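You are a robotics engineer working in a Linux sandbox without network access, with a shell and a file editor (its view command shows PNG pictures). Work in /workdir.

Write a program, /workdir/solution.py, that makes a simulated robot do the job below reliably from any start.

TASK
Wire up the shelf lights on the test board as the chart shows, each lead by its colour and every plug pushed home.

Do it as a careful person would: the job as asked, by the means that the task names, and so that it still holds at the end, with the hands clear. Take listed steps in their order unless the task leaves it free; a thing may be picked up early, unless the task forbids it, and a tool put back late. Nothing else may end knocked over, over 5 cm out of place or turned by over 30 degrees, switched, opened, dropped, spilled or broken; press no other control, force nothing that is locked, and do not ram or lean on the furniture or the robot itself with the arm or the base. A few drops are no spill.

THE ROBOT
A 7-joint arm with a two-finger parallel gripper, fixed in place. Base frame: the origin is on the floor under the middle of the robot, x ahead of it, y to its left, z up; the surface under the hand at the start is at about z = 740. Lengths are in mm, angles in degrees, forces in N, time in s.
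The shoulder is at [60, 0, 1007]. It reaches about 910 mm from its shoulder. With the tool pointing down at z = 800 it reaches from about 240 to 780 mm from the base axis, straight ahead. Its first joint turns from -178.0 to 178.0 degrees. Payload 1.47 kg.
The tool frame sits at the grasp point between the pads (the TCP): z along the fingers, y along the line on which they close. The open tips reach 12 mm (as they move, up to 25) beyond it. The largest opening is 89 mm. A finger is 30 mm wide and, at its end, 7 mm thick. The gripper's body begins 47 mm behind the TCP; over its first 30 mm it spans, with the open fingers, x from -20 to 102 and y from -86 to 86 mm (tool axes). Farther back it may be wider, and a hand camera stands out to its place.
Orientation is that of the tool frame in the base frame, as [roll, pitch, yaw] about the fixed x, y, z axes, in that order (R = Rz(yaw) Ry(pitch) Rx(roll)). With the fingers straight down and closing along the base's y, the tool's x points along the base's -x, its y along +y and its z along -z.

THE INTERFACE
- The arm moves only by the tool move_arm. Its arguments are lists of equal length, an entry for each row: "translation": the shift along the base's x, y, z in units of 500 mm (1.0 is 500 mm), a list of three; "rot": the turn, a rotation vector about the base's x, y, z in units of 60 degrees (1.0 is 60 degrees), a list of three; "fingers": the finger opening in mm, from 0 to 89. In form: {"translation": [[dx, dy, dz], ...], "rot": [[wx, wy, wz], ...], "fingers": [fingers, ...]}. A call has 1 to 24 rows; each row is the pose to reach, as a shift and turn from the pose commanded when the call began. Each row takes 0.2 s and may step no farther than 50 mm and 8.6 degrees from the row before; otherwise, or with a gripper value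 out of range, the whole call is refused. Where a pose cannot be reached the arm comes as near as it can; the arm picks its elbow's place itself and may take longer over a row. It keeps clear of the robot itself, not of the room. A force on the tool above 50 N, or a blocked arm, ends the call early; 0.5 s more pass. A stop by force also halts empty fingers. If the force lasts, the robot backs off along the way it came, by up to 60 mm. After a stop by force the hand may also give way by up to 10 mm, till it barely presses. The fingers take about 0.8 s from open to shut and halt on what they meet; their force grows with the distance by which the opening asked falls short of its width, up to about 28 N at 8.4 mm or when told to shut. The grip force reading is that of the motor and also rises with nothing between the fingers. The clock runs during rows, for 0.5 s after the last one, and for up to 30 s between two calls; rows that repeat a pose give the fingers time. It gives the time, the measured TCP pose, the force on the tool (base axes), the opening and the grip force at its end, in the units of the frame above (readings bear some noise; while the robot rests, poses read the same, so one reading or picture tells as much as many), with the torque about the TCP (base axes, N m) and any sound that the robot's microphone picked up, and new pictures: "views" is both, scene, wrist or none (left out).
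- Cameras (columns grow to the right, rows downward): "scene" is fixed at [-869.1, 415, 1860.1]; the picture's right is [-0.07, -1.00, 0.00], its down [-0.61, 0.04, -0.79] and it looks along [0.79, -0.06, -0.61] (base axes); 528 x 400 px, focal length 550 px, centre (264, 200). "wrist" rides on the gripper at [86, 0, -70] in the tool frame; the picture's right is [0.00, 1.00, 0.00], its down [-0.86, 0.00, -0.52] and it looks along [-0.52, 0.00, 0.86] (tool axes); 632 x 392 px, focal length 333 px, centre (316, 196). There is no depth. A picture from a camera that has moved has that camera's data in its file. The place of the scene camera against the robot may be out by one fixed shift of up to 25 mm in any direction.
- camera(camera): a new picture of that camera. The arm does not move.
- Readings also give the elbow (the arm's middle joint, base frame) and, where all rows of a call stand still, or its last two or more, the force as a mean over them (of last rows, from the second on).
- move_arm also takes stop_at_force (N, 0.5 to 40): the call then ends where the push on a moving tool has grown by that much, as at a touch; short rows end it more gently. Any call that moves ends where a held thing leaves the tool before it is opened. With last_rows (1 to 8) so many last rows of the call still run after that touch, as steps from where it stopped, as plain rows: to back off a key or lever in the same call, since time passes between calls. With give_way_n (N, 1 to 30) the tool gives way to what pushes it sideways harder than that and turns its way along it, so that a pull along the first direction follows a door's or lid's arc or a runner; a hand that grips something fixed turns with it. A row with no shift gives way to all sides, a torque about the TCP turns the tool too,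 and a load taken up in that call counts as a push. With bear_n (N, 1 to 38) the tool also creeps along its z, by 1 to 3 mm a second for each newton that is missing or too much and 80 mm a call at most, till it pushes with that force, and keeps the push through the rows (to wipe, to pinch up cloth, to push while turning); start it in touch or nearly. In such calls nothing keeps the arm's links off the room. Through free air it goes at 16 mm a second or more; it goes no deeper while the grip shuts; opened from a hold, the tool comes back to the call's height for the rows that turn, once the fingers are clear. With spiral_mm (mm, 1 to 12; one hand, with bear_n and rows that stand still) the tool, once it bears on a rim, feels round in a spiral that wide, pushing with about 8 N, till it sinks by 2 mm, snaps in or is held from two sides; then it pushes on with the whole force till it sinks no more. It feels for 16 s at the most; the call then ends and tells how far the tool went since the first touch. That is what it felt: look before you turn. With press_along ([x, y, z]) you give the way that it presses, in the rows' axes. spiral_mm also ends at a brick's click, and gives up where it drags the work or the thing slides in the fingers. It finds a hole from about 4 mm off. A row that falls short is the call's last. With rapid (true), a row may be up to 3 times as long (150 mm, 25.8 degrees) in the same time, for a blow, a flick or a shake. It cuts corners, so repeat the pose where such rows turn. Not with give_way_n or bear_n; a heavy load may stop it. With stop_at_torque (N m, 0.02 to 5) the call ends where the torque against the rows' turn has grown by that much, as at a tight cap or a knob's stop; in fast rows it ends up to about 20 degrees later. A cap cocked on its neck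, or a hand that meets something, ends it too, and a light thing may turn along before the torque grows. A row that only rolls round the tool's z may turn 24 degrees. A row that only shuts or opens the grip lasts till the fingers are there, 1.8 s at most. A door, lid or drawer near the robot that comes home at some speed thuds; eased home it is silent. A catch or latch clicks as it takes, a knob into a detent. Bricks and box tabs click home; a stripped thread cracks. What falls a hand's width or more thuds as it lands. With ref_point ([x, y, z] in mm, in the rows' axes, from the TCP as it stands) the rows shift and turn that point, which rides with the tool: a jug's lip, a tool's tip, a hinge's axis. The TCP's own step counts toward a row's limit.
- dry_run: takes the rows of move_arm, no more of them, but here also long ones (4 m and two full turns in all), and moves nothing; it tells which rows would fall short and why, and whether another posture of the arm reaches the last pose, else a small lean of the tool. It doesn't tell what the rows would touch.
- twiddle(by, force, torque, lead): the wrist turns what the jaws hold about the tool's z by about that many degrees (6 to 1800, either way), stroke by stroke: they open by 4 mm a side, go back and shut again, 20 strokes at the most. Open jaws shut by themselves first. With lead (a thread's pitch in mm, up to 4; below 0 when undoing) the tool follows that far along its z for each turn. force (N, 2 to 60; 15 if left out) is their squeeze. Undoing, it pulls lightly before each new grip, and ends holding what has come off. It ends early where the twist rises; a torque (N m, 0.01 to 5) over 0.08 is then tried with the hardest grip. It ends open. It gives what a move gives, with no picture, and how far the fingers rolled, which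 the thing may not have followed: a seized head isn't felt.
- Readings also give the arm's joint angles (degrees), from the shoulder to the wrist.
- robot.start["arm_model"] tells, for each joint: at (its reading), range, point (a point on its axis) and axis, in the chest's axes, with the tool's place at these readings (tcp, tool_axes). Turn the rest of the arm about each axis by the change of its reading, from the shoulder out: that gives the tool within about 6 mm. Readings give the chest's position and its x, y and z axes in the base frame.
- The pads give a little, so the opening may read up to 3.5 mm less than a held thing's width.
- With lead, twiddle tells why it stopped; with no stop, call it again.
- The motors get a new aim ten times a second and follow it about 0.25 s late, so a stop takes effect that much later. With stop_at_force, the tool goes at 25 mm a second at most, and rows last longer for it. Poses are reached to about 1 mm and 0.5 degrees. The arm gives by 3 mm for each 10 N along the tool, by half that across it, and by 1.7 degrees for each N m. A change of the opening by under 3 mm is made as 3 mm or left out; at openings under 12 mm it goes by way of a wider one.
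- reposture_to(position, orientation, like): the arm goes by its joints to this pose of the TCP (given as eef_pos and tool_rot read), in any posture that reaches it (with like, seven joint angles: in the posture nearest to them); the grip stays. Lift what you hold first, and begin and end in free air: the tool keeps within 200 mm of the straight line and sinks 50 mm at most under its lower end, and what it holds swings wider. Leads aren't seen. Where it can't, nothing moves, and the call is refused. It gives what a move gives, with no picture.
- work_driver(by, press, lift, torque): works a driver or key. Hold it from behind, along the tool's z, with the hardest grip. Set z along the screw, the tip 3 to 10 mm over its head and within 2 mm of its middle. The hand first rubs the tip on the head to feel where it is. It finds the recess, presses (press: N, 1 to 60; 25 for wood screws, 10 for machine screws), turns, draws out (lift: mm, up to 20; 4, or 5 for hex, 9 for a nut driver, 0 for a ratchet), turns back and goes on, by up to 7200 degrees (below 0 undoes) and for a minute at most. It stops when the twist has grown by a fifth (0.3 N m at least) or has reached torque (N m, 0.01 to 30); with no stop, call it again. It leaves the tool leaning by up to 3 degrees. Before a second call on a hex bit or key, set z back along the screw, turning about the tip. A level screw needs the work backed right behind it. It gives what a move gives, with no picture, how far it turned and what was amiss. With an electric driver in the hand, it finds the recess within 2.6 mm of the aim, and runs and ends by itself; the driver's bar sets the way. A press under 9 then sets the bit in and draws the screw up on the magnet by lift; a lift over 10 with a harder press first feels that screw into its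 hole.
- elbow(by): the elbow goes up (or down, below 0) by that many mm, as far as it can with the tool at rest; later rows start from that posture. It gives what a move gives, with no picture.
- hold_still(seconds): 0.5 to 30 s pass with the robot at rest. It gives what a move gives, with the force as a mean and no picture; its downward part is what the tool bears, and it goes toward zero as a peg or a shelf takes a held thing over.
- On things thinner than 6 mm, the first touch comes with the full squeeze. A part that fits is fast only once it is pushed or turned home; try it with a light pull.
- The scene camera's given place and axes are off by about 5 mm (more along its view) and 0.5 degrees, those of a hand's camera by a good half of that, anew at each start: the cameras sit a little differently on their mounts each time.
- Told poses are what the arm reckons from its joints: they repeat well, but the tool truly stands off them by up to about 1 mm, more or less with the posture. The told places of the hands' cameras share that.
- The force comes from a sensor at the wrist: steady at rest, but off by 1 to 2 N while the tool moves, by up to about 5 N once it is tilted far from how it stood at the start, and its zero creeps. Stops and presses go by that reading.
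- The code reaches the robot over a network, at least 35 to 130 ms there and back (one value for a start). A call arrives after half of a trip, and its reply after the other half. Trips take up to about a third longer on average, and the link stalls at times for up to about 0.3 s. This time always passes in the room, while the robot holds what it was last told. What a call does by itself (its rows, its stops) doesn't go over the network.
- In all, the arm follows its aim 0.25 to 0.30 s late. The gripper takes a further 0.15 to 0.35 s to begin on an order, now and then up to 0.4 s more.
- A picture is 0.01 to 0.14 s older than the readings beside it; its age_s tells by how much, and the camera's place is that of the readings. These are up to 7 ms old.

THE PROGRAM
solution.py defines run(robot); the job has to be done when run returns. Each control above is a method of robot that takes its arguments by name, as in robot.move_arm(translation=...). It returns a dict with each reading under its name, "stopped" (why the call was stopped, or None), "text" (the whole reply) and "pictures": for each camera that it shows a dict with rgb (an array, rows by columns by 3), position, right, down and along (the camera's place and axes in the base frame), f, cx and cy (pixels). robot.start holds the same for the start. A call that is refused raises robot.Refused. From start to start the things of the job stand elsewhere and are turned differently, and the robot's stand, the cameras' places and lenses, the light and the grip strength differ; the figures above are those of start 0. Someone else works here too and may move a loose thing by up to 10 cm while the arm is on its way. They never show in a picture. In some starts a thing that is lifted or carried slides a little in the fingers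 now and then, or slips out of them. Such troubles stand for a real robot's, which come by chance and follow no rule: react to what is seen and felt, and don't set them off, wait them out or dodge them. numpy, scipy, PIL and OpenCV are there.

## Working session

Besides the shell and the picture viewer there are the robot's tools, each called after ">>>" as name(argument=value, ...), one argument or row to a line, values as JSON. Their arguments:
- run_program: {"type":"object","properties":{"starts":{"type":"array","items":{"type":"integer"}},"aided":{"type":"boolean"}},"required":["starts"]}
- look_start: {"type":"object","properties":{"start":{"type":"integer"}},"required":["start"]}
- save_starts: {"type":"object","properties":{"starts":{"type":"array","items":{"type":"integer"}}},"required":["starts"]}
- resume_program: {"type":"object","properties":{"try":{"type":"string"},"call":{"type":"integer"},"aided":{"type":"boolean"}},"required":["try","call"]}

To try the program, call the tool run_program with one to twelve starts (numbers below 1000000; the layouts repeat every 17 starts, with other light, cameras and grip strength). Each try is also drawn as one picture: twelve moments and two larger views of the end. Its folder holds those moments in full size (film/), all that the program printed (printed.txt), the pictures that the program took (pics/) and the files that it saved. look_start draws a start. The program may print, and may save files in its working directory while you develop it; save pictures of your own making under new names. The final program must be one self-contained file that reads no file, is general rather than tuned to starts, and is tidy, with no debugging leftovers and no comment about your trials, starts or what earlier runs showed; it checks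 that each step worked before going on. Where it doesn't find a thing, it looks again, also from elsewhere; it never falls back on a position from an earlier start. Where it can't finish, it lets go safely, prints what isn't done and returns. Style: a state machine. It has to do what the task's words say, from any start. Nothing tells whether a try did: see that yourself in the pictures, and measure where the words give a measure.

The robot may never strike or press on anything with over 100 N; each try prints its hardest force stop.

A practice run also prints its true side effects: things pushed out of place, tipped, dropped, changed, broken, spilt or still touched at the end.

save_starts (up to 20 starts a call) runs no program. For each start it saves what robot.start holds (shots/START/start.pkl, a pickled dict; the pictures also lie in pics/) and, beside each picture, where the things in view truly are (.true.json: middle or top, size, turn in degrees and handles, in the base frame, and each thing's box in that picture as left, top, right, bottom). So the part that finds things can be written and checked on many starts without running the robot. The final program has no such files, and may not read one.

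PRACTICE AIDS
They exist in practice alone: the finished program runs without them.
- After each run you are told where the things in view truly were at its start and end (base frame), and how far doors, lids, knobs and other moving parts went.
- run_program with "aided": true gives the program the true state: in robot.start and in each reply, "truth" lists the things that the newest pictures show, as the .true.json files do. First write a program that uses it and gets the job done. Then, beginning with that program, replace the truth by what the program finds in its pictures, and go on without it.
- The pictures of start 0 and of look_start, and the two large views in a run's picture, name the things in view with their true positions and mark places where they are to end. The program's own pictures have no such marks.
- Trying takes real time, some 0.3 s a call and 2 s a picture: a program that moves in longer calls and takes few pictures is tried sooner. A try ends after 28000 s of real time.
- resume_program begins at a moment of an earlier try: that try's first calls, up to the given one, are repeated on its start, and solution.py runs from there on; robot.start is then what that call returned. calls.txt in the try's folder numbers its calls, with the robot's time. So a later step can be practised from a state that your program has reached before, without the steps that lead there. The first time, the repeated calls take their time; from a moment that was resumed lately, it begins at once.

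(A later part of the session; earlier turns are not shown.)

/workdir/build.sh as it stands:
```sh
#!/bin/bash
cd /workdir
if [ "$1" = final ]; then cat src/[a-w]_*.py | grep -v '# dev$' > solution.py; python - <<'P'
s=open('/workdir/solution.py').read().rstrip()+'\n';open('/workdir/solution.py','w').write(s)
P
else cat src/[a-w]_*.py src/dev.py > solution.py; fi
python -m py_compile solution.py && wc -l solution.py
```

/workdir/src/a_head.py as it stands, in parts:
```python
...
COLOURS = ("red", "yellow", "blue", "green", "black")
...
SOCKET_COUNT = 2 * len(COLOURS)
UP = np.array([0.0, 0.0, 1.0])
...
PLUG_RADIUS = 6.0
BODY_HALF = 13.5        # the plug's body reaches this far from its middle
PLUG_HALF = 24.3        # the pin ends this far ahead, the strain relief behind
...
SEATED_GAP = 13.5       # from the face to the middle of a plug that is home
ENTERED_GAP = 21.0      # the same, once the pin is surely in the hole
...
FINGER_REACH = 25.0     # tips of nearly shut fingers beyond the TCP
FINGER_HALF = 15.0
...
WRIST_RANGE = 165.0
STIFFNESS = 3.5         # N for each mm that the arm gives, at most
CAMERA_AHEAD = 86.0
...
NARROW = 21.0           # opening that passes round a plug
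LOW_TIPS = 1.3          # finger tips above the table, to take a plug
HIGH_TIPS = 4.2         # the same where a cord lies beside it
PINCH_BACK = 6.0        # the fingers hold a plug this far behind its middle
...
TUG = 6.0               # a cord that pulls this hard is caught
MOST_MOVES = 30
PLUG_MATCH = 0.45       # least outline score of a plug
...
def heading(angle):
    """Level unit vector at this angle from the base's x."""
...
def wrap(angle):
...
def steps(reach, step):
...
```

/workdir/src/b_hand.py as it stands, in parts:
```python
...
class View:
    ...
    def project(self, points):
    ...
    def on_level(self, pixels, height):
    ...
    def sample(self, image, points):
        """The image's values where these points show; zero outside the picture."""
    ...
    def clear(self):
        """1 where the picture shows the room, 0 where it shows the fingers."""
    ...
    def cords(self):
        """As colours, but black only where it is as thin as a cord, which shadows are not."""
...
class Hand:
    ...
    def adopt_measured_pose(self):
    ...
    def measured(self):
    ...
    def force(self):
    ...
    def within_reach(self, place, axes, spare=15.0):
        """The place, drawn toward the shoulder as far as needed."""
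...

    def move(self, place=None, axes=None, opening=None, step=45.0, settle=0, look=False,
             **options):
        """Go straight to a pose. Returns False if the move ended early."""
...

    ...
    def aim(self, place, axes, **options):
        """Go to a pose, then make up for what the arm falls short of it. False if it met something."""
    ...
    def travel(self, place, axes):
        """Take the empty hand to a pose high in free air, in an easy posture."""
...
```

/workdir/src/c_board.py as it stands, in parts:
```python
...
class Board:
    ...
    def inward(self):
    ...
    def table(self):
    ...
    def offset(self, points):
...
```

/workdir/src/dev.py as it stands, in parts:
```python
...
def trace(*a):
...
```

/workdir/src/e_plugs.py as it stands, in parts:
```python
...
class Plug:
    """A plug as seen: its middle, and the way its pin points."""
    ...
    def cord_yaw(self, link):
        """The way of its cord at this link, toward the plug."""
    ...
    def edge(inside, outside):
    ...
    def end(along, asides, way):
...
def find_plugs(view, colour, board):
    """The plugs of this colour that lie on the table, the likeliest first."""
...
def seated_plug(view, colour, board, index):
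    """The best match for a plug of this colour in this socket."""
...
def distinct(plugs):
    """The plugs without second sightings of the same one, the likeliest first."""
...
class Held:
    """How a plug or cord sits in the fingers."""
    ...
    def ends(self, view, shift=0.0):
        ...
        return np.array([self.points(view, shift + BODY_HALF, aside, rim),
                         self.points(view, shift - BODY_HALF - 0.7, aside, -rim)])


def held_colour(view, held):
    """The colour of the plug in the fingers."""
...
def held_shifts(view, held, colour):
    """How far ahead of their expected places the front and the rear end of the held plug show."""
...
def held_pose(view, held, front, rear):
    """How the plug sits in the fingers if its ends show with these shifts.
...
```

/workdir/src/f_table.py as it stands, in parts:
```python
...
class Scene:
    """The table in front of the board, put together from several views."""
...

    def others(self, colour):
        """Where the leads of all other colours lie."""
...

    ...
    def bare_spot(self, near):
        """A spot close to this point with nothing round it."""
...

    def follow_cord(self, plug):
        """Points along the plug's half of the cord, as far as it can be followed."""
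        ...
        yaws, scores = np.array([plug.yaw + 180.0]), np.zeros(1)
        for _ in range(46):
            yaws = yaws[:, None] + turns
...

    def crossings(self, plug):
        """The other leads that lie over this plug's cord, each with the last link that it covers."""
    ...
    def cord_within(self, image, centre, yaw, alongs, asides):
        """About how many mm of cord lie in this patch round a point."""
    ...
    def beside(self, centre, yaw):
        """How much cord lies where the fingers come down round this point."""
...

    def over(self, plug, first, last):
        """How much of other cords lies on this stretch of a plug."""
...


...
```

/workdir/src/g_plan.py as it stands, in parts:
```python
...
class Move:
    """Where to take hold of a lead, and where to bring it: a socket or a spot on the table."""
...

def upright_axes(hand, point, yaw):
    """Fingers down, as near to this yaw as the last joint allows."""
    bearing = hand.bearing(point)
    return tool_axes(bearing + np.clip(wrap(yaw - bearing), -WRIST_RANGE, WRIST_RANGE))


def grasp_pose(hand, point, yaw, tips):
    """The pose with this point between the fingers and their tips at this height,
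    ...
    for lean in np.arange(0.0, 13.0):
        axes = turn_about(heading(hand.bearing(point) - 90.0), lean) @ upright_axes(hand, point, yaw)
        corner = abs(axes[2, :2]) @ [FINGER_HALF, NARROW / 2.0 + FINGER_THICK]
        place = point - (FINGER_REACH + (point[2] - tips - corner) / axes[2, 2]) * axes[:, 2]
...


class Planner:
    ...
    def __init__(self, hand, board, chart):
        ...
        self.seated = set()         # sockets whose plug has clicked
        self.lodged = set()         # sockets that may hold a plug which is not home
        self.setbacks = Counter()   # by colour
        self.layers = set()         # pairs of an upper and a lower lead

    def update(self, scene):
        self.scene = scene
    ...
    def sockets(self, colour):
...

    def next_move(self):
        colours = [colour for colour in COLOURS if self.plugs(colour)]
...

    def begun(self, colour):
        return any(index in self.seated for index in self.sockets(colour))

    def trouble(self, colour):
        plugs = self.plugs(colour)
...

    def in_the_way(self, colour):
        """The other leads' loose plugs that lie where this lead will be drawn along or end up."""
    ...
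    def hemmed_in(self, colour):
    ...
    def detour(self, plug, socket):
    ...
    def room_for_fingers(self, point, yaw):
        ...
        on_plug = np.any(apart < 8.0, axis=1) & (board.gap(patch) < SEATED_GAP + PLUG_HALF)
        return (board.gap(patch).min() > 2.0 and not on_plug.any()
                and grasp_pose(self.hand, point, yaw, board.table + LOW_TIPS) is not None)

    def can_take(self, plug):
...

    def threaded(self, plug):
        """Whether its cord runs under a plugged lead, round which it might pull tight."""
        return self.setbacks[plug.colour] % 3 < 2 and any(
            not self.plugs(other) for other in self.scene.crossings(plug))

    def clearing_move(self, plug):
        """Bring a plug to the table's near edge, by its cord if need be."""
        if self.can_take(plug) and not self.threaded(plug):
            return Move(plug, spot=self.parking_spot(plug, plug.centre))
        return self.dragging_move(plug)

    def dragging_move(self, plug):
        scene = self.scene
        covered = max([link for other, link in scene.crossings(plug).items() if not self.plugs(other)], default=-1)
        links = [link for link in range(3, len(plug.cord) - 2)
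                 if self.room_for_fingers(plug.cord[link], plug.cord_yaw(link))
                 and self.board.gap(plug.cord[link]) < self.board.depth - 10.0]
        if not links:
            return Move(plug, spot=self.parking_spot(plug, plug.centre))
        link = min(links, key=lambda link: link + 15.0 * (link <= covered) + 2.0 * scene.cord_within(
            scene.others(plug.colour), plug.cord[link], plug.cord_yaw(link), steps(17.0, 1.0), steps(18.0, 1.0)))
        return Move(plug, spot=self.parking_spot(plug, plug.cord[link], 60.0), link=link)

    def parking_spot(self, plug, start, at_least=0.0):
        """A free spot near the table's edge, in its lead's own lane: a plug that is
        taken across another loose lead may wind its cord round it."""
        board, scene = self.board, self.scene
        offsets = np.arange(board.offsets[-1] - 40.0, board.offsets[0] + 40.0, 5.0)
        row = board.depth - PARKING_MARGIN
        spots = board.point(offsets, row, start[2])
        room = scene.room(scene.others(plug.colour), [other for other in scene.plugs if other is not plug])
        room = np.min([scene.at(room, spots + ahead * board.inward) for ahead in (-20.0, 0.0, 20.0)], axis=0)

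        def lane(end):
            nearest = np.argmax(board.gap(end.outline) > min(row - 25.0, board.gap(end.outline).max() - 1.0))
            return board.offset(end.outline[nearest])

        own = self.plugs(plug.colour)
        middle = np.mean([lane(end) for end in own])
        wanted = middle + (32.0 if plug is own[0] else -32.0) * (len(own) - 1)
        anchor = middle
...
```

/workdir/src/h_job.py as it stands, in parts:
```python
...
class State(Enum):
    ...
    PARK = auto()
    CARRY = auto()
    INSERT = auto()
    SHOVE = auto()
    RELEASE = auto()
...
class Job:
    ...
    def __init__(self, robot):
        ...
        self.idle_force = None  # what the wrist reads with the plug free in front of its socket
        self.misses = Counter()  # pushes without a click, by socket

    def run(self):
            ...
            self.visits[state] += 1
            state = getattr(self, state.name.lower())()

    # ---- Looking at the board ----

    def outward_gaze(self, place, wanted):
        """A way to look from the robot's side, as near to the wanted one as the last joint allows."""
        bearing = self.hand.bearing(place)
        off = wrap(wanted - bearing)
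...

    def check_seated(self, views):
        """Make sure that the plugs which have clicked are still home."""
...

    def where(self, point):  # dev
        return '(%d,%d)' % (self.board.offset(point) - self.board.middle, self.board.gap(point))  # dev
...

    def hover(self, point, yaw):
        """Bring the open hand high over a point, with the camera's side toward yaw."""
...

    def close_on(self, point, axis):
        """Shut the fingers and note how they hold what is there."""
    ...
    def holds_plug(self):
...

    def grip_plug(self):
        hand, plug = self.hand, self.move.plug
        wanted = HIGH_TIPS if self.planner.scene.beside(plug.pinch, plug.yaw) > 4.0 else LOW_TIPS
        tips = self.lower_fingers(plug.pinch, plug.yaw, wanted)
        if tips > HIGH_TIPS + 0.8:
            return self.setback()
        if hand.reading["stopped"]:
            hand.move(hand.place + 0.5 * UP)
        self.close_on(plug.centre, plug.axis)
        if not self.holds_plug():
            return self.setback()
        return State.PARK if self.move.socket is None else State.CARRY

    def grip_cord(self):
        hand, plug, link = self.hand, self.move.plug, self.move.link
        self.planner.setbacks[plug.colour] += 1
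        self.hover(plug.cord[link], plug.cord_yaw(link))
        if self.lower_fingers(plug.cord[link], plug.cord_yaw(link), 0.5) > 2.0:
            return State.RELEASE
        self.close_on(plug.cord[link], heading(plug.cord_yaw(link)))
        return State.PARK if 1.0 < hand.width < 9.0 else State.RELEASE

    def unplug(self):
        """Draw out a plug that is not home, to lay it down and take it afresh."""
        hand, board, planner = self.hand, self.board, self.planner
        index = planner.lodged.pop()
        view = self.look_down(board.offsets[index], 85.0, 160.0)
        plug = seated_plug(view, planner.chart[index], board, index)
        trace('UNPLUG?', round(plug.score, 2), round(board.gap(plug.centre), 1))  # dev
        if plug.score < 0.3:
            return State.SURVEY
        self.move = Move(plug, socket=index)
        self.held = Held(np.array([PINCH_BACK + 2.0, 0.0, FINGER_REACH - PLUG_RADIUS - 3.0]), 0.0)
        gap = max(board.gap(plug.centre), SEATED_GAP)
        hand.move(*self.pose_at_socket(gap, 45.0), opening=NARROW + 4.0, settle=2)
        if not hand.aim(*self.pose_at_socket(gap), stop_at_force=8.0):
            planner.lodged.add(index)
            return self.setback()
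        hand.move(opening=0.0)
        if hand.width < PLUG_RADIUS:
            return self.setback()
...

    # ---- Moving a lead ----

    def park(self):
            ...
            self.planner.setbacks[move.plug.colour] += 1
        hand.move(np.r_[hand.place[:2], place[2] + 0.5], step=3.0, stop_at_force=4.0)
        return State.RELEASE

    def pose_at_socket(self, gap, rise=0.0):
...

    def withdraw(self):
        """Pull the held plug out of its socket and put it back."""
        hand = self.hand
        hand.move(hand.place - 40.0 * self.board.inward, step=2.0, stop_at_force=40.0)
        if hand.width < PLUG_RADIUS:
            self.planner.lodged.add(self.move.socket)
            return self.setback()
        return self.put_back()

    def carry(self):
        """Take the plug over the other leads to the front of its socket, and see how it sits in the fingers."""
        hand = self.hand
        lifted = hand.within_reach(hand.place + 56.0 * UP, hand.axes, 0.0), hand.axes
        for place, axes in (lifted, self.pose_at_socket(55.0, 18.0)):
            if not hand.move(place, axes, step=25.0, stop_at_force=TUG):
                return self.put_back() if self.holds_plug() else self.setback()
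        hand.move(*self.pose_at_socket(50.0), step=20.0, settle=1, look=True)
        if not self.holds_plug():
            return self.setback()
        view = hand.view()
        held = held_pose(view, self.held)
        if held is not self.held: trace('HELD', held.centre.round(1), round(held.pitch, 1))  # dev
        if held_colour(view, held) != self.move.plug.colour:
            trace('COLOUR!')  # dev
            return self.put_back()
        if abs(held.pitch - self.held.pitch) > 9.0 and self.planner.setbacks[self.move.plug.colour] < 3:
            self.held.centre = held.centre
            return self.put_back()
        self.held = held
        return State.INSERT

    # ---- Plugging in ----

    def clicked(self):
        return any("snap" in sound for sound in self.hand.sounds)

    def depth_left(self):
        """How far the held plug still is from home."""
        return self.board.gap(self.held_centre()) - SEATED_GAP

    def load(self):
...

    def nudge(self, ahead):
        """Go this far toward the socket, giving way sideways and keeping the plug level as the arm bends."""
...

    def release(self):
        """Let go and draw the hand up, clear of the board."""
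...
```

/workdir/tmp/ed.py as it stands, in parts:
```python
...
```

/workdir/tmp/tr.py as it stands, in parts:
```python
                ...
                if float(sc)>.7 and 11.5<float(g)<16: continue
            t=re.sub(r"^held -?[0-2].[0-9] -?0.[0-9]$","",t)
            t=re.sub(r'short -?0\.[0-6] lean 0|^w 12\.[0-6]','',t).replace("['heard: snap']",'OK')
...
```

```bash
cd /workdir && python - <<'E'
import sys;sys.path.insert(0,'tmp')
from ed import *
sub(P,"shift - BODY_HALF - 0.7","shift - BODY_HALF - 0.2")
sub(A,"MOST_MOVES = 30","MOST_MOVES = 45")
sub(Bh,"step=45.0, settle=0","step=40.0, settle=0")
# ---- planner
sub(G,"def grasp_pose(hand, point, yaw, tips):","def grasp_pose(hand, point, yaw, tips, pitch=0.0):")
sub(G,"@ upright_axes(hand, point, yaw)\n        corner","@ upright_axes(hand, point, yaw, pitch)\n        corner")
sub(G,"def upright_axes(hand, point, yaw):","def upright_axes(hand, point, yaw, pitch=0.0):")
sub(G,"-WRIST_RANGE, WRIST_RANGE))","-WRIST_RANGE, WRIST_RANGE), pitch)")
sub(G,'''        self.lodged = set()         # sockets that may hold a plug which is not home
        self.setbacks = Counter()   # by colour
''','''        self.setbacks = Counter()   # by colour
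        self.snagged = set()        # colours whose cord has pulled tight
        self.blocked = []           # places where the fingers could not take hold
''')
between(G,"    def next_move(self):","    def begun(",'''    def missing(self, colour):
        """How many plugs of this colour are neither home nor seen on the table."""
        return len(set(self.sockets(colour)) - self.seated) - len(self.plugs(colour))

    def next_move(self):
        colours = [colour for colour in COLOURS if self.plugs(colour)]
        if not colours:
            return None
        colour = min(colours, key=self.trouble)
        trace('plan', {c: round(self.trouble(c), 1) for c in colours}, [a[2] + '/' + b[2] for a, b in self.layers])  # dev
        for plug in sorted(self.in_the_way(colour), key=lambda plug: (
                not self.can_take(plug), len(self.scene.crossings(plug)), self.board.gap(plug.centre))):
            if not self.hemmed_in(plug.colour):
                if move := self.parking_move(plug) or self.dragging_move(plug):
                    return move
        free = [index for index in self.sockets(colour) if index not in self.seated]
        plug, socket = min(itertools.product(self.plugs(colour), free), key=lambda pair: self.detour(*pair))
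        far = np.linalg.norm(self.board.socket(socket) - plug.centre) > 250.0
        if not self.can_take(plug) or (self.threaded(plug) and (far or colour in self.snagged)):
            if move := self.dragging_move(plug):
                return move
        return Move(plug, socket=socket)

''')
between(G,"    def trouble(","    def in_the_way(",'''    def covered(self, colour):
        """How many other loose leads lie on this one."""
        return sum(lower == colour and bool(self.plugs(upper)) for upper, lower in self.layers)

    def trouble(self, colour):
        plugs = self.plugs(colour)
        clearing = sum(1.0 + 3.0 * self.hemmed_in(plug.colour)
                       + 2.0 * (self.covered(plug.colour) - ((colour, plug.colour) in self.layers))
                       for plug in self.in_the_way(colour))
        return (clearing + 3.5 * self.covered(colour) + 1.5 * max(self.setbacks[colour] - 1, 0)
                + sum(not self.can_take(plug) for plug in plugs) - 12.0 * self.begun(colour)
                + 4.0 * self.missing(colour))

''')
sub(G,'''        return (board.gap(patch).min() > 2.0 and not on_plug.any()
''','''        return (board.gap(patch).min() > 2.0 and not on_plug.any()
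                and all(np.linalg.norm(point - place) > 14.0 for place in self.blocked)
''')
between(G,"    def threaded(","    def parking_spot(",'''    def threaded(self, plug):
        """Whether its cord runs under a plugged lead, round which it might pull tight."""
        return any(not self.plugs(other) for other in self.scene.crossings(plug))

    def parking_move(self, plug):
        """Carry a plug to the table's near edge."""
        if self.can_take(plug) and not (self.threaded(plug) and plug.colour in self.snagged):
            return Move(plug, spot=self.parking_spot(plug, plug.centre))
        return None

    def free_links(self, plug):
        """The links at which its cord can be pinched."""
        def is_free(point, yaw):
            return (self.board.gap(point) < self.board.depth - 10.0 and self.room_for_fingers(point, yaw)
                    and self.scene.beside(point, yaw) + self.scene.across(plug.colour, point, yaw) < 4.0)

        return [link for link in range(3, len(plug.cord) - 2) if is_free(plug.cord[link], plug.cord_yaw(link))]

    def dragging_move(self, plug):
        """Draw a plug out toward the table's near edge by its cord, from behind what lies over it."""
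        links = self.free_links(plug)
        if not links or self.hemmed_in(plug.colour):
            return None
        covered = max([link for other, link in self.scene.crossings(plug).items() if not self.plugs(other)], default=-1)
        link = min(links, key=lambda link: link + 15.0 * (link <= covered))
        return Move(plug, spot=self.parking_spot(plug, plug.cord[link], 60.0), link=link)

    def stirring_move(self):
        """A plug that doesn't show is brought into the open by the cord from its lead's plugged end."""
        board = self.board
        for index in sorted(self.seated, key=lambda index: self.setbacks[self.chart[index]]):
            if self.missing(self.chart[index]):
                plug = Plug(self.chart[index], self.scene.as_on_table(board.socket(index) - SEATED_GAP * board.inward),
                            board.yaw)
                plug.cord = self.scene.follow_cord(plug, 64)
                if links := self.free_links(plug):
                    spot = self.scene.bare_spot(board.point(board.offset(plug.cord[links[-1]] + plug.centre) / 2.0,
                                                            board.depth / 2.0, board.table))
                    return Move(plug, spot=spot, link=links[-1])
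        return None

''')
# ---- scene
sub(T,"def follow_cord(self, plug):","def follow_cord(self, plug, links=46):")
sub(T,"for _ in range(46):","for _ in range(links):")
sub(T,'''    def others(self''','''    def as_on_table(self, point):
        """Where a raised point shows, if taken for a plug that lies on the table."""
        view = min(self.views, key=lambda view: np.linalg.norm(view.place - point))
        return view.on_level(view.project(point), self.board.table + PLUG_RADIUS)

    def others(self''')
sub(T,'''    def over(self''','''    def across(self, colour, centre, yaw):
        """How much cord of other colours lies between the fingers round this point."""
        return self.cord_within(self.others(colour), centre, yaw, steps(FINGER_HALF, 1.0), steps(9.0, 1.0))

    def over(self''')
# ---- job
sub(J,'''        self.misses = Counter()  # pushes without a click, by socket
''','''        self.misses = 0         # pushes without a click
        self.tried = set()      # sockets that a plug was pushed into
        self.lodged = None      # such a socket whose plug is not home
        self.phantoms = []      # sightings of plugs that a closer look did not bear out
''')
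sub(J,'''            state = getattr(self, state.name.lower())()
''','''            try:
                state = getattr(self, state.name.lower())()
            except self.hand.robot.Refused as refusal:
                print(f"A move was refused: {refusal}")
                self.hand.adopt_measured_pose()
                state = State.FINISH if self.planner is None or state is State.RELEASE else State.RELEASE
''')
between(J,"    def check_seated(","    def where(",'''    def plug_in_socket(self, index, views):
        """The plug that shows in this socket, or None. Unless it is plainly home, it gets closer looks."""
        board, colour = self.board, self.planner.chart[index]
        view = min(views, key=lambda view: np.linalg.norm(view.place - board.socket(index)))
        plugs = [seated_plug(view, colour, board, index)]
        for aside in (0.0, 45.0, -45.0):
            trace('seated', index, round(plugs[-1].score, 2), round(board.gap(plugs[-1].centre), 1))  # dev
            if index in self.planner.seated and self.is_home(plugs[-1]):
                return plugs[-1]
            plugs.append(seated_plug(self.look_down(board.offsets[index] + aside, 85.0, 160.0), colour, board, index))
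        plugs.sort(key=lambda plug: plug.score)
        return plugs[-1] if plugs[1].score > 0.3 else None

    def is_home(self, plug):
        return plug.score > 0.55 and abs(self.board.gap(plug.centre) - SEATED_GAP) < 3.2

    def check_sockets(self, views):
        """Make sure that the plugs which have clicked are still home, and look for any that is stuck half way."""
        self.lodged = None
        for index in sorted(self.tried):
            plug = self.plug_in_socket(index, views)
            if plug is None or not self.is_home(plug):
                self.planner.seated.discard(index)
            if plug is None:
                self.tried.remove(index)
            elif index not in self.planner.seated:
                self.lodged = Move(plug, socket=index)

    def loose_plugs(self, view, colour):
        board = self.board
        plugged = [view.on_level(view.project(board.socket(index) - SEATED_GAP * board.inward),
                                 board.table + PLUG_RADIUS)
                   for index in self.planner.sockets(colour) if index in self.tried]
        return [plug for plug in find_plugs(view, colour, board)
                if all(np.linalg.norm(plug.centre - spot) > 15.0 for spot in plugged)]

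    def take_stock(self, scene, views):
        """Tell the planner of the loose plugs that show in these views."""
        def merit(plug):
            doubts = sum(other.colour == plug.colour and np.linalg.norm(other.centre - plug.centre) < 12.0
                         for other in self.phantoms)
            return plug.score + 0.05 * min(len(plug.cord), 5) - 0.3 * doubts

        scene.plugs = []
        for colour in COLOURS:
            if wanted := len(set(self.planner.sockets(colour)) - self.planner.seated):
                plugs = distinct([plug for view in views for plug in self.loose_plugs(view, colour)])
                for plug in plugs:
                    plug.cord = scene.follow_cord(plug)
                plugs.sort(key=merit, reverse=True)
                scene.plugs += [plug for plug in plugs[:wanted] if merit(plug) > PLUG_MATCH]
        self.planner.update(scene)

    def survey(self):
        """Look over the whole table and choose the next move."""
        board, planner = self.board, self.planner
        way = 1.0 if board.offset(self.hand.place) > board.middle else -1.0
        scene = Scene(board, [self.look_down(board.middle + way * aside) for aside in (260.0, 0.0, -260.0)])
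        self.check_sockets(scene.views)
        if len(planner.seated) == SOCKET_COUNT or self.visits[State.SURVEY] > MOST_MOVES:
            return State.FINISH
        views = list(scene.views)
        self.take_stock(scene, views)
        if self.lodged:
            self.move = self.lodged
            return State.UNPLUG
        for aside in (-380.0, -130.0, 130.0, 380.0):
            if any(planner.missing(colour) for colour in COLOURS):
                trace('AGAIN', [c for c in COLOURS if planner.missing(c)])  # dev
                views.append(self.look_down(board.middle + way * aside, 110.0 + 8.0 * (self.visits[State.SURVEY] % 4)))
                self.take_stock(scene, views)
        self.move = planner.next_move() or planner.stirring_move()
        if self.move is None:
            self.phantoms.clear()
            planner.blocked.clear()
            return State.SURVEY
        trace(self.move.plug.colour, self.where(self.move.plug.centre), int(wrap(self.move.plug.yaw - board.yaw)), '>', self.move.socket if self.move.spot is None else self.where(self.move.spot), 'link %d' % self.move.link if self.move.link else '')  # dev
        return State.APPROACH if self.move.link is None else State.GRIP_CORD

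''')
between(J,"    def hover(","    def close_on(",'''    def blocked(self, point):
        self.planner.blocked.append(point)
        return self.setback()

    def look_closely(self, point, yaw):
        """Bring the open hand over a point, with the camera's side toward yaw, and take a picture."""
        hand = self.hand
        axes = upright_axes(hand, point, yaw)
        above = point - 25.0 * heading(yaw)
        above[2] = self.board.table + 195.0
        hand.travel(hand.within_reach(above, axes), axes)
        hand.move(hand.place - 90.0 * UP, opening=60.0, settle=1, look=True)
        return hand.view()

    def approach(self):
        """Look at the plug from close by: it may have been moved."""
        plug = self.move.plug
        plugs = [other for other in self.loose_plugs(self.look_closely(plug.centre, plug.yaw), plug.colour)
                 if np.linalg.norm(other.centre - plug.centre) < 20.0 and other.axis @ plug.axis > 0.9]
        if not plugs:
            self.phantoms.append(plug)
            return self.setback()
        plug.centre, plug.yaw = plugs[0].centre, plugs[0].yaw
        return State.GRIP_PLUG

    def lower_fingers(self, point, yaw, tips, pitch=0.0):
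        """Feel the way down round this point, till the tips are at this height above the table.
        Returns the height that they have reached."""
        hand = self.hand
        pose = grasp_pose(hand, point, yaw, self.board.table + tips, pitch)
        if pose is None:
            return np.inf
        place, axes = pose
        hand.move(hand.within_reach(place + 72.0 * UP, axes, 0.0), axes, NARROW, settle=2)
        if hand.move(place + 16.0 * UP, stop_at_force=5.0):
            hand.aim(place, axes, step=2.0, stop_at_force=4.0)
        trace('short', round(hand.measured[0][2] - place[2], 1), 'lean', int(np.degrees(np.arccos(min(1, -axes[2, 2]))) + 0.5))  # dev
        return tips + hand.measured[0][2] - place[2]

''')
between(J,"    def grip_plug(","    # ---- Moving a lead",'''    def grip_plug(self):
        hand, plug = self.hand, self.move.plug
        wanted = HIGH_TIPS if self.planner.scene.beside(plug.pinch, plug.yaw) > 4.0 else LOW_TIPS
        tips = self.lower_fingers(plug.pinch, plug.yaw, wanted)
        if HIGH_TIPS + 0.8 < tips < np.inf and self.board.gap(plug.pinch) < CAMERA_AHEAD + 40.0:
            # The camera may have met a tall module; leaning back lifts it.
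            hand.move(hand.place + 30.0 * UP)
            tips = self.lower_fingers(plug.pinch, plug.yaw, LOW_TIPS, 8.0)
        if tips > HIGH_TIPS + 0.8:
            return self.blocked(plug.pinch)
        if hand.reading["stopped"]:
            hand.move(hand.place + 0.5 * UP)
        self.close_on(plug.centre, plug.axis)
        if not self.holds_plug():
            return self.blocked(plug.pinch)
        return State.PARK if self.move.socket is None else State.CARRY

    def grip_cord(self):
        plug, link = self.move.plug, self.move.link
        point, yaw = plug.cord[link], plug.cord_yaw(link)
        view = self.look_closely(point, yaw)
        across = point + steps(12.0, 0.5)[:, None] * heading(yaw + 90.0)
        match = view.sample(view.cords[plug.colour], across[:, None] + steps(8.0, 2.0)[:, None] * heading(yaw)).mean(axis=1)
        found = across[np.convolve(match, np.ones(5), "same").argmax()]
        if match.max() < 0.3 or self.lower_fingers(found, yaw, 0.5) > 2.0:
            return self.blocked(point)
        self.close_on(found, heading(yaw))
        if not 1.0 < self.hand.width < 5.0:
            return self.blocked(point)
        self.planner.snagged.discard(plug.colour)
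        return self.setback(State.PARK)

    def unplug(self):
        """Take a plug that is not home, to draw it out and start afresh. It droops in its socket."""
        hand = self.hand
        self.held = Held(np.array([PINCH_BACK + 2.0, 0.0, FINGER_REACH - PLUG_RADIUS - 3.0]), 0.0)
        gap = max(self.board.gap(self.move.plug.centre), SEATED_GAP)
        hand.travel(*self.pose_at_socket(60.0, 120.0))
        hand.move(*self.pose_at_socket(gap, 45.0), opening=NARROW + 4.0, settle=2)
        if not hand.aim(*self.pose_at_socket(gap), stop_at_force=8.0):
            return self.setback()
        hand.move(opening=0.0)
        trace('UNPLUG', round(gap, 1), hand.width)  # dev
        if hand.width < PLUG_RADIUS:
            self.tried.remove(self.move.socket)
            return self.setback()
        return self.withdraw()

''')
sub(J,'''        hand.move(np.r_[hand.place[:2], place[2] + 0.5], step=3.0, stop_at_force=4.0)
''','''        hand.move(np.r_[hand.place[:2], place[2] + 0.5], step=3.0, stop_at_force=4.0)
        self.planner.blocked.clear()
''')
between(J,"    def withdraw(","    # ---- Plugging in",'''    def withdraw(self):
        """Pull the held plug out of its socket and put it back."""
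        hand = self.hand
        hand.move(hand.place - 40.0 * self.board.inward, step=2.0, stop_at_force=40.0)
        if hand.width < PLUG_RADIUS or hand.reading["stopped"]:
            return self.setback()
        self.tried.discard(self.move.socket)
        return self.put_back()

    def carry(self):
        """Take the plug over the other leads to the front of its socket."""
        hand = self.hand
        lifted = hand.within_reach(hand.place + 56.0 * UP, hand.axes, 0.0), hand.axes
        for place, axes in (lifted, self.pose_at_socket(55.0, 18.0)):
            if not hand.move(place, axes, step=25.0, stop_at_force=TUG):
                if not self.holds_plug():
                    return self.setback()
                self.planner.snagged.add(self.move.plug.colour)
                return self.put_back()
        return State.CHECK_GRIP

    def check_grip(self):
        """See how the plug sits in the fingers. What lies behind it may mislead, so a change gets more looks."""
        hand, colour = self.hand, self.move.plug.colour
        shifts = []
        for gap, rise in ((50.0, 0.0), (70.0, 10.0), (45.0, 35.0)):
            hand.move(*self.pose_at_socket(gap, rise), step=20.0, settle=1, look=True)
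            if not self.holds_plug():
                return self.setback()
            view = hand.view()
            if held_colour(view, self.held) != colour:
                trace('COLOUR!')  # dev
                return self.put_back()
            front, rear = held_shifts(view, self.held, colour)
            trace('held %.1f %.1f' % (front, rear - front))  # dev
            if abs(front) < 2.8 and abs(rear - front) < 1.5:
                return State.INSERT
            shifts.append((front, rear))
        held = held_pose(view, self.held, *np.median(shifts, axis=0))
        trace('HELD', held.centre.round(1), round(held.pitch, 1))  # dev
        tilt = abs(held.pitch - self.held.pitch)
        if held.centre[0] < FINGER_HALF - BODY_HALF + 1.0 or tilt > 9.0 + 2.0 * self.planner.setbacks[colour]:
            self.held.centre = held.centre
            return self.put_back()
        self.held = held
        hand.move(*self.pose_at_socket(50.0), step=20.0)
        return State.INSERT

''')
sub(J,"    CARRY = auto()\n","    CARRY = auto()\n    CHECK_GRIP = auto()\n")
between(J,"    def nudge(","    def release(",'''    def nudge(self, ahead, give=0.8):
        """Go this far toward the socket, giving way sideways and keeping the plug level as the arm bends."""
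        hand = self.hand
        turn = self.pose_at_socket(0.0)[1] @ hand.measured[1].T
        pin = hand.place + hand.axes @ self.held.centre + PLUG_HALF * self.board.inward
        shift = ahead * self.board.inward + give * self.load()[1] / STIFFNESS
        return hand.move(pin + turn @ (hand.place - pin) + shift, turn @ hand.axes, settle=1)

    def push(self, most, done, give=0.8):
        """Push in by small steps, till done() or with this force."""
        profile = []  # dev
        for _ in range(30):
            if done() or self.load()[0] > most or not self.nudge(1.5, give):
                break
            profile.append('%.0f:%.0f%s' % (self.depth_left() + SEATED_GAP, self.load()[0], '*' * self.clicked()))  # dev
        if profile: trace(*profile[-2:], '|')  # dev

    def ease_off(self):
        for _ in range(5):
            if self.load()[0] > 2.0:
                self.nudge(-1.4 * self.load()[0] / STIFFNESS)

    def push_home(self, most, give=0.8):
        """Push till the plug clicks and sits firmly, or till it slides in the fingers."""
        self.push(most, lambda: self.clicked() or self.depth_left() < -2.0, give)
        if self.clicked():
            self.push(16.0, lambda: self.depth_left() < -3.0)
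        self.ease_off()
        trace('mouth', np.round(self.hand.axes.T @ (self.held_centre() - self.board.socket(self.move.socket)), 1)[1:], self.hand.sounds)  # dev
        if self.clicked():
            self.planner.seated.add(self.move.socket)
            self.planner.blocked.clear()
        return self.clicked()

    def insert(self):
        """Feel the pin into the hole and push it home."""
        def entered():
            return self.depth_left() < ENTERED_GAP - SEATED_GAP

        hand = self.hand
        hand.aim(*self.pose_at_socket(PLUG_HALF + 2.5), step=15.0)
        self.idle_force = hand.force
        self.tried.add(self.move.socket)
        hand.sounds.clear()
        self.push(11.0, entered)
        if not entered() and self.depth_left() > PLUG_HALF - SEATED_GAP - 2.0:
            trace('SPIRAL')  # dev
            self.ease_off()
            hand.move(settle=2, bear_n=9.0, spiral_mm=4.0, press_along=self.board.inward.tolist())
            if not entered():
                return self.withdraw()
        if not self.holds_plug():
            return self.setback()
        if self.push_home(27.0):
            return State.RELEASE
        self.misses += 1
        return State.SHOVE if entered() and self.misses % 2 == 0 else self.withdraw()

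    def shove(self):
        """A tight plug slides in the fingers, so take it by its strain relief and push on its body."""
        hand = self.hand
        hand.move(opening=NARROW - 4.0)
        self.held = Held(np.array([BODY_HALF + FINGER_HALF, 0.0, FINGER_REACH - 7.0]), 0.0)
        hand.aim(*self.pose_at_socket(ENTERED_GAP + 2.0, -3.0), step=10.0)
        hand.move(opening=0.0)
        trace('SHOVE w', hand.width)  # dev
        hand.aim(*self.pose_at_socket(ENTERED_GAP + 2.0))
        return State.RELEASE if 1.0 < hand.width < 9.0 and self.push_home(38.0, 0.3) else self.setback()

''')
sub(J,"self.lodged = None      # such a socket whose plug is not home","self.lodged = None      # the move that takes out a plug which is stuck half way")
E
./build.sh dev; sed -i 's|t=re.sub(r"^held -?\[0-2\].\[0-9\] -?0.\[0-9\]$","",t)|t=re.sub(r"^held -?[0-2].[0-9] -?(0.[0-9]\|1.[0-4])$\|^2[1-3]:-?[0-9] 2[01]:-?[0-9]+ \\\|$\|^(1[2-5]:[0-9]+\\* ?)+\\\|$\|mouth \\[ ?-?[01]\\.[0-9]? +-?[01]\\.[0-9]?\\]","",t)|' tmp/tr.py; python tmp/tr.py 010_start7 | head -4
```

```text
1654 solution.py
== 010_start7 felt [740.1 740.3] [   0.   564.7  784.2 -292.8  294. ] 0.11 dldlueueaa 
0c33 yellow (337,89) -16 > (367,228) 
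1c55 red (189,69) 22 > 2 23:3 23:4 22:6 20:7 | 19:14 19:15 18:15 15:13* | OK 
2c97 red (248,94) 25 > 0 23:4 23:5 22:7 20:7 | 19:14 19:16 18:17 15:13* | OK 
```

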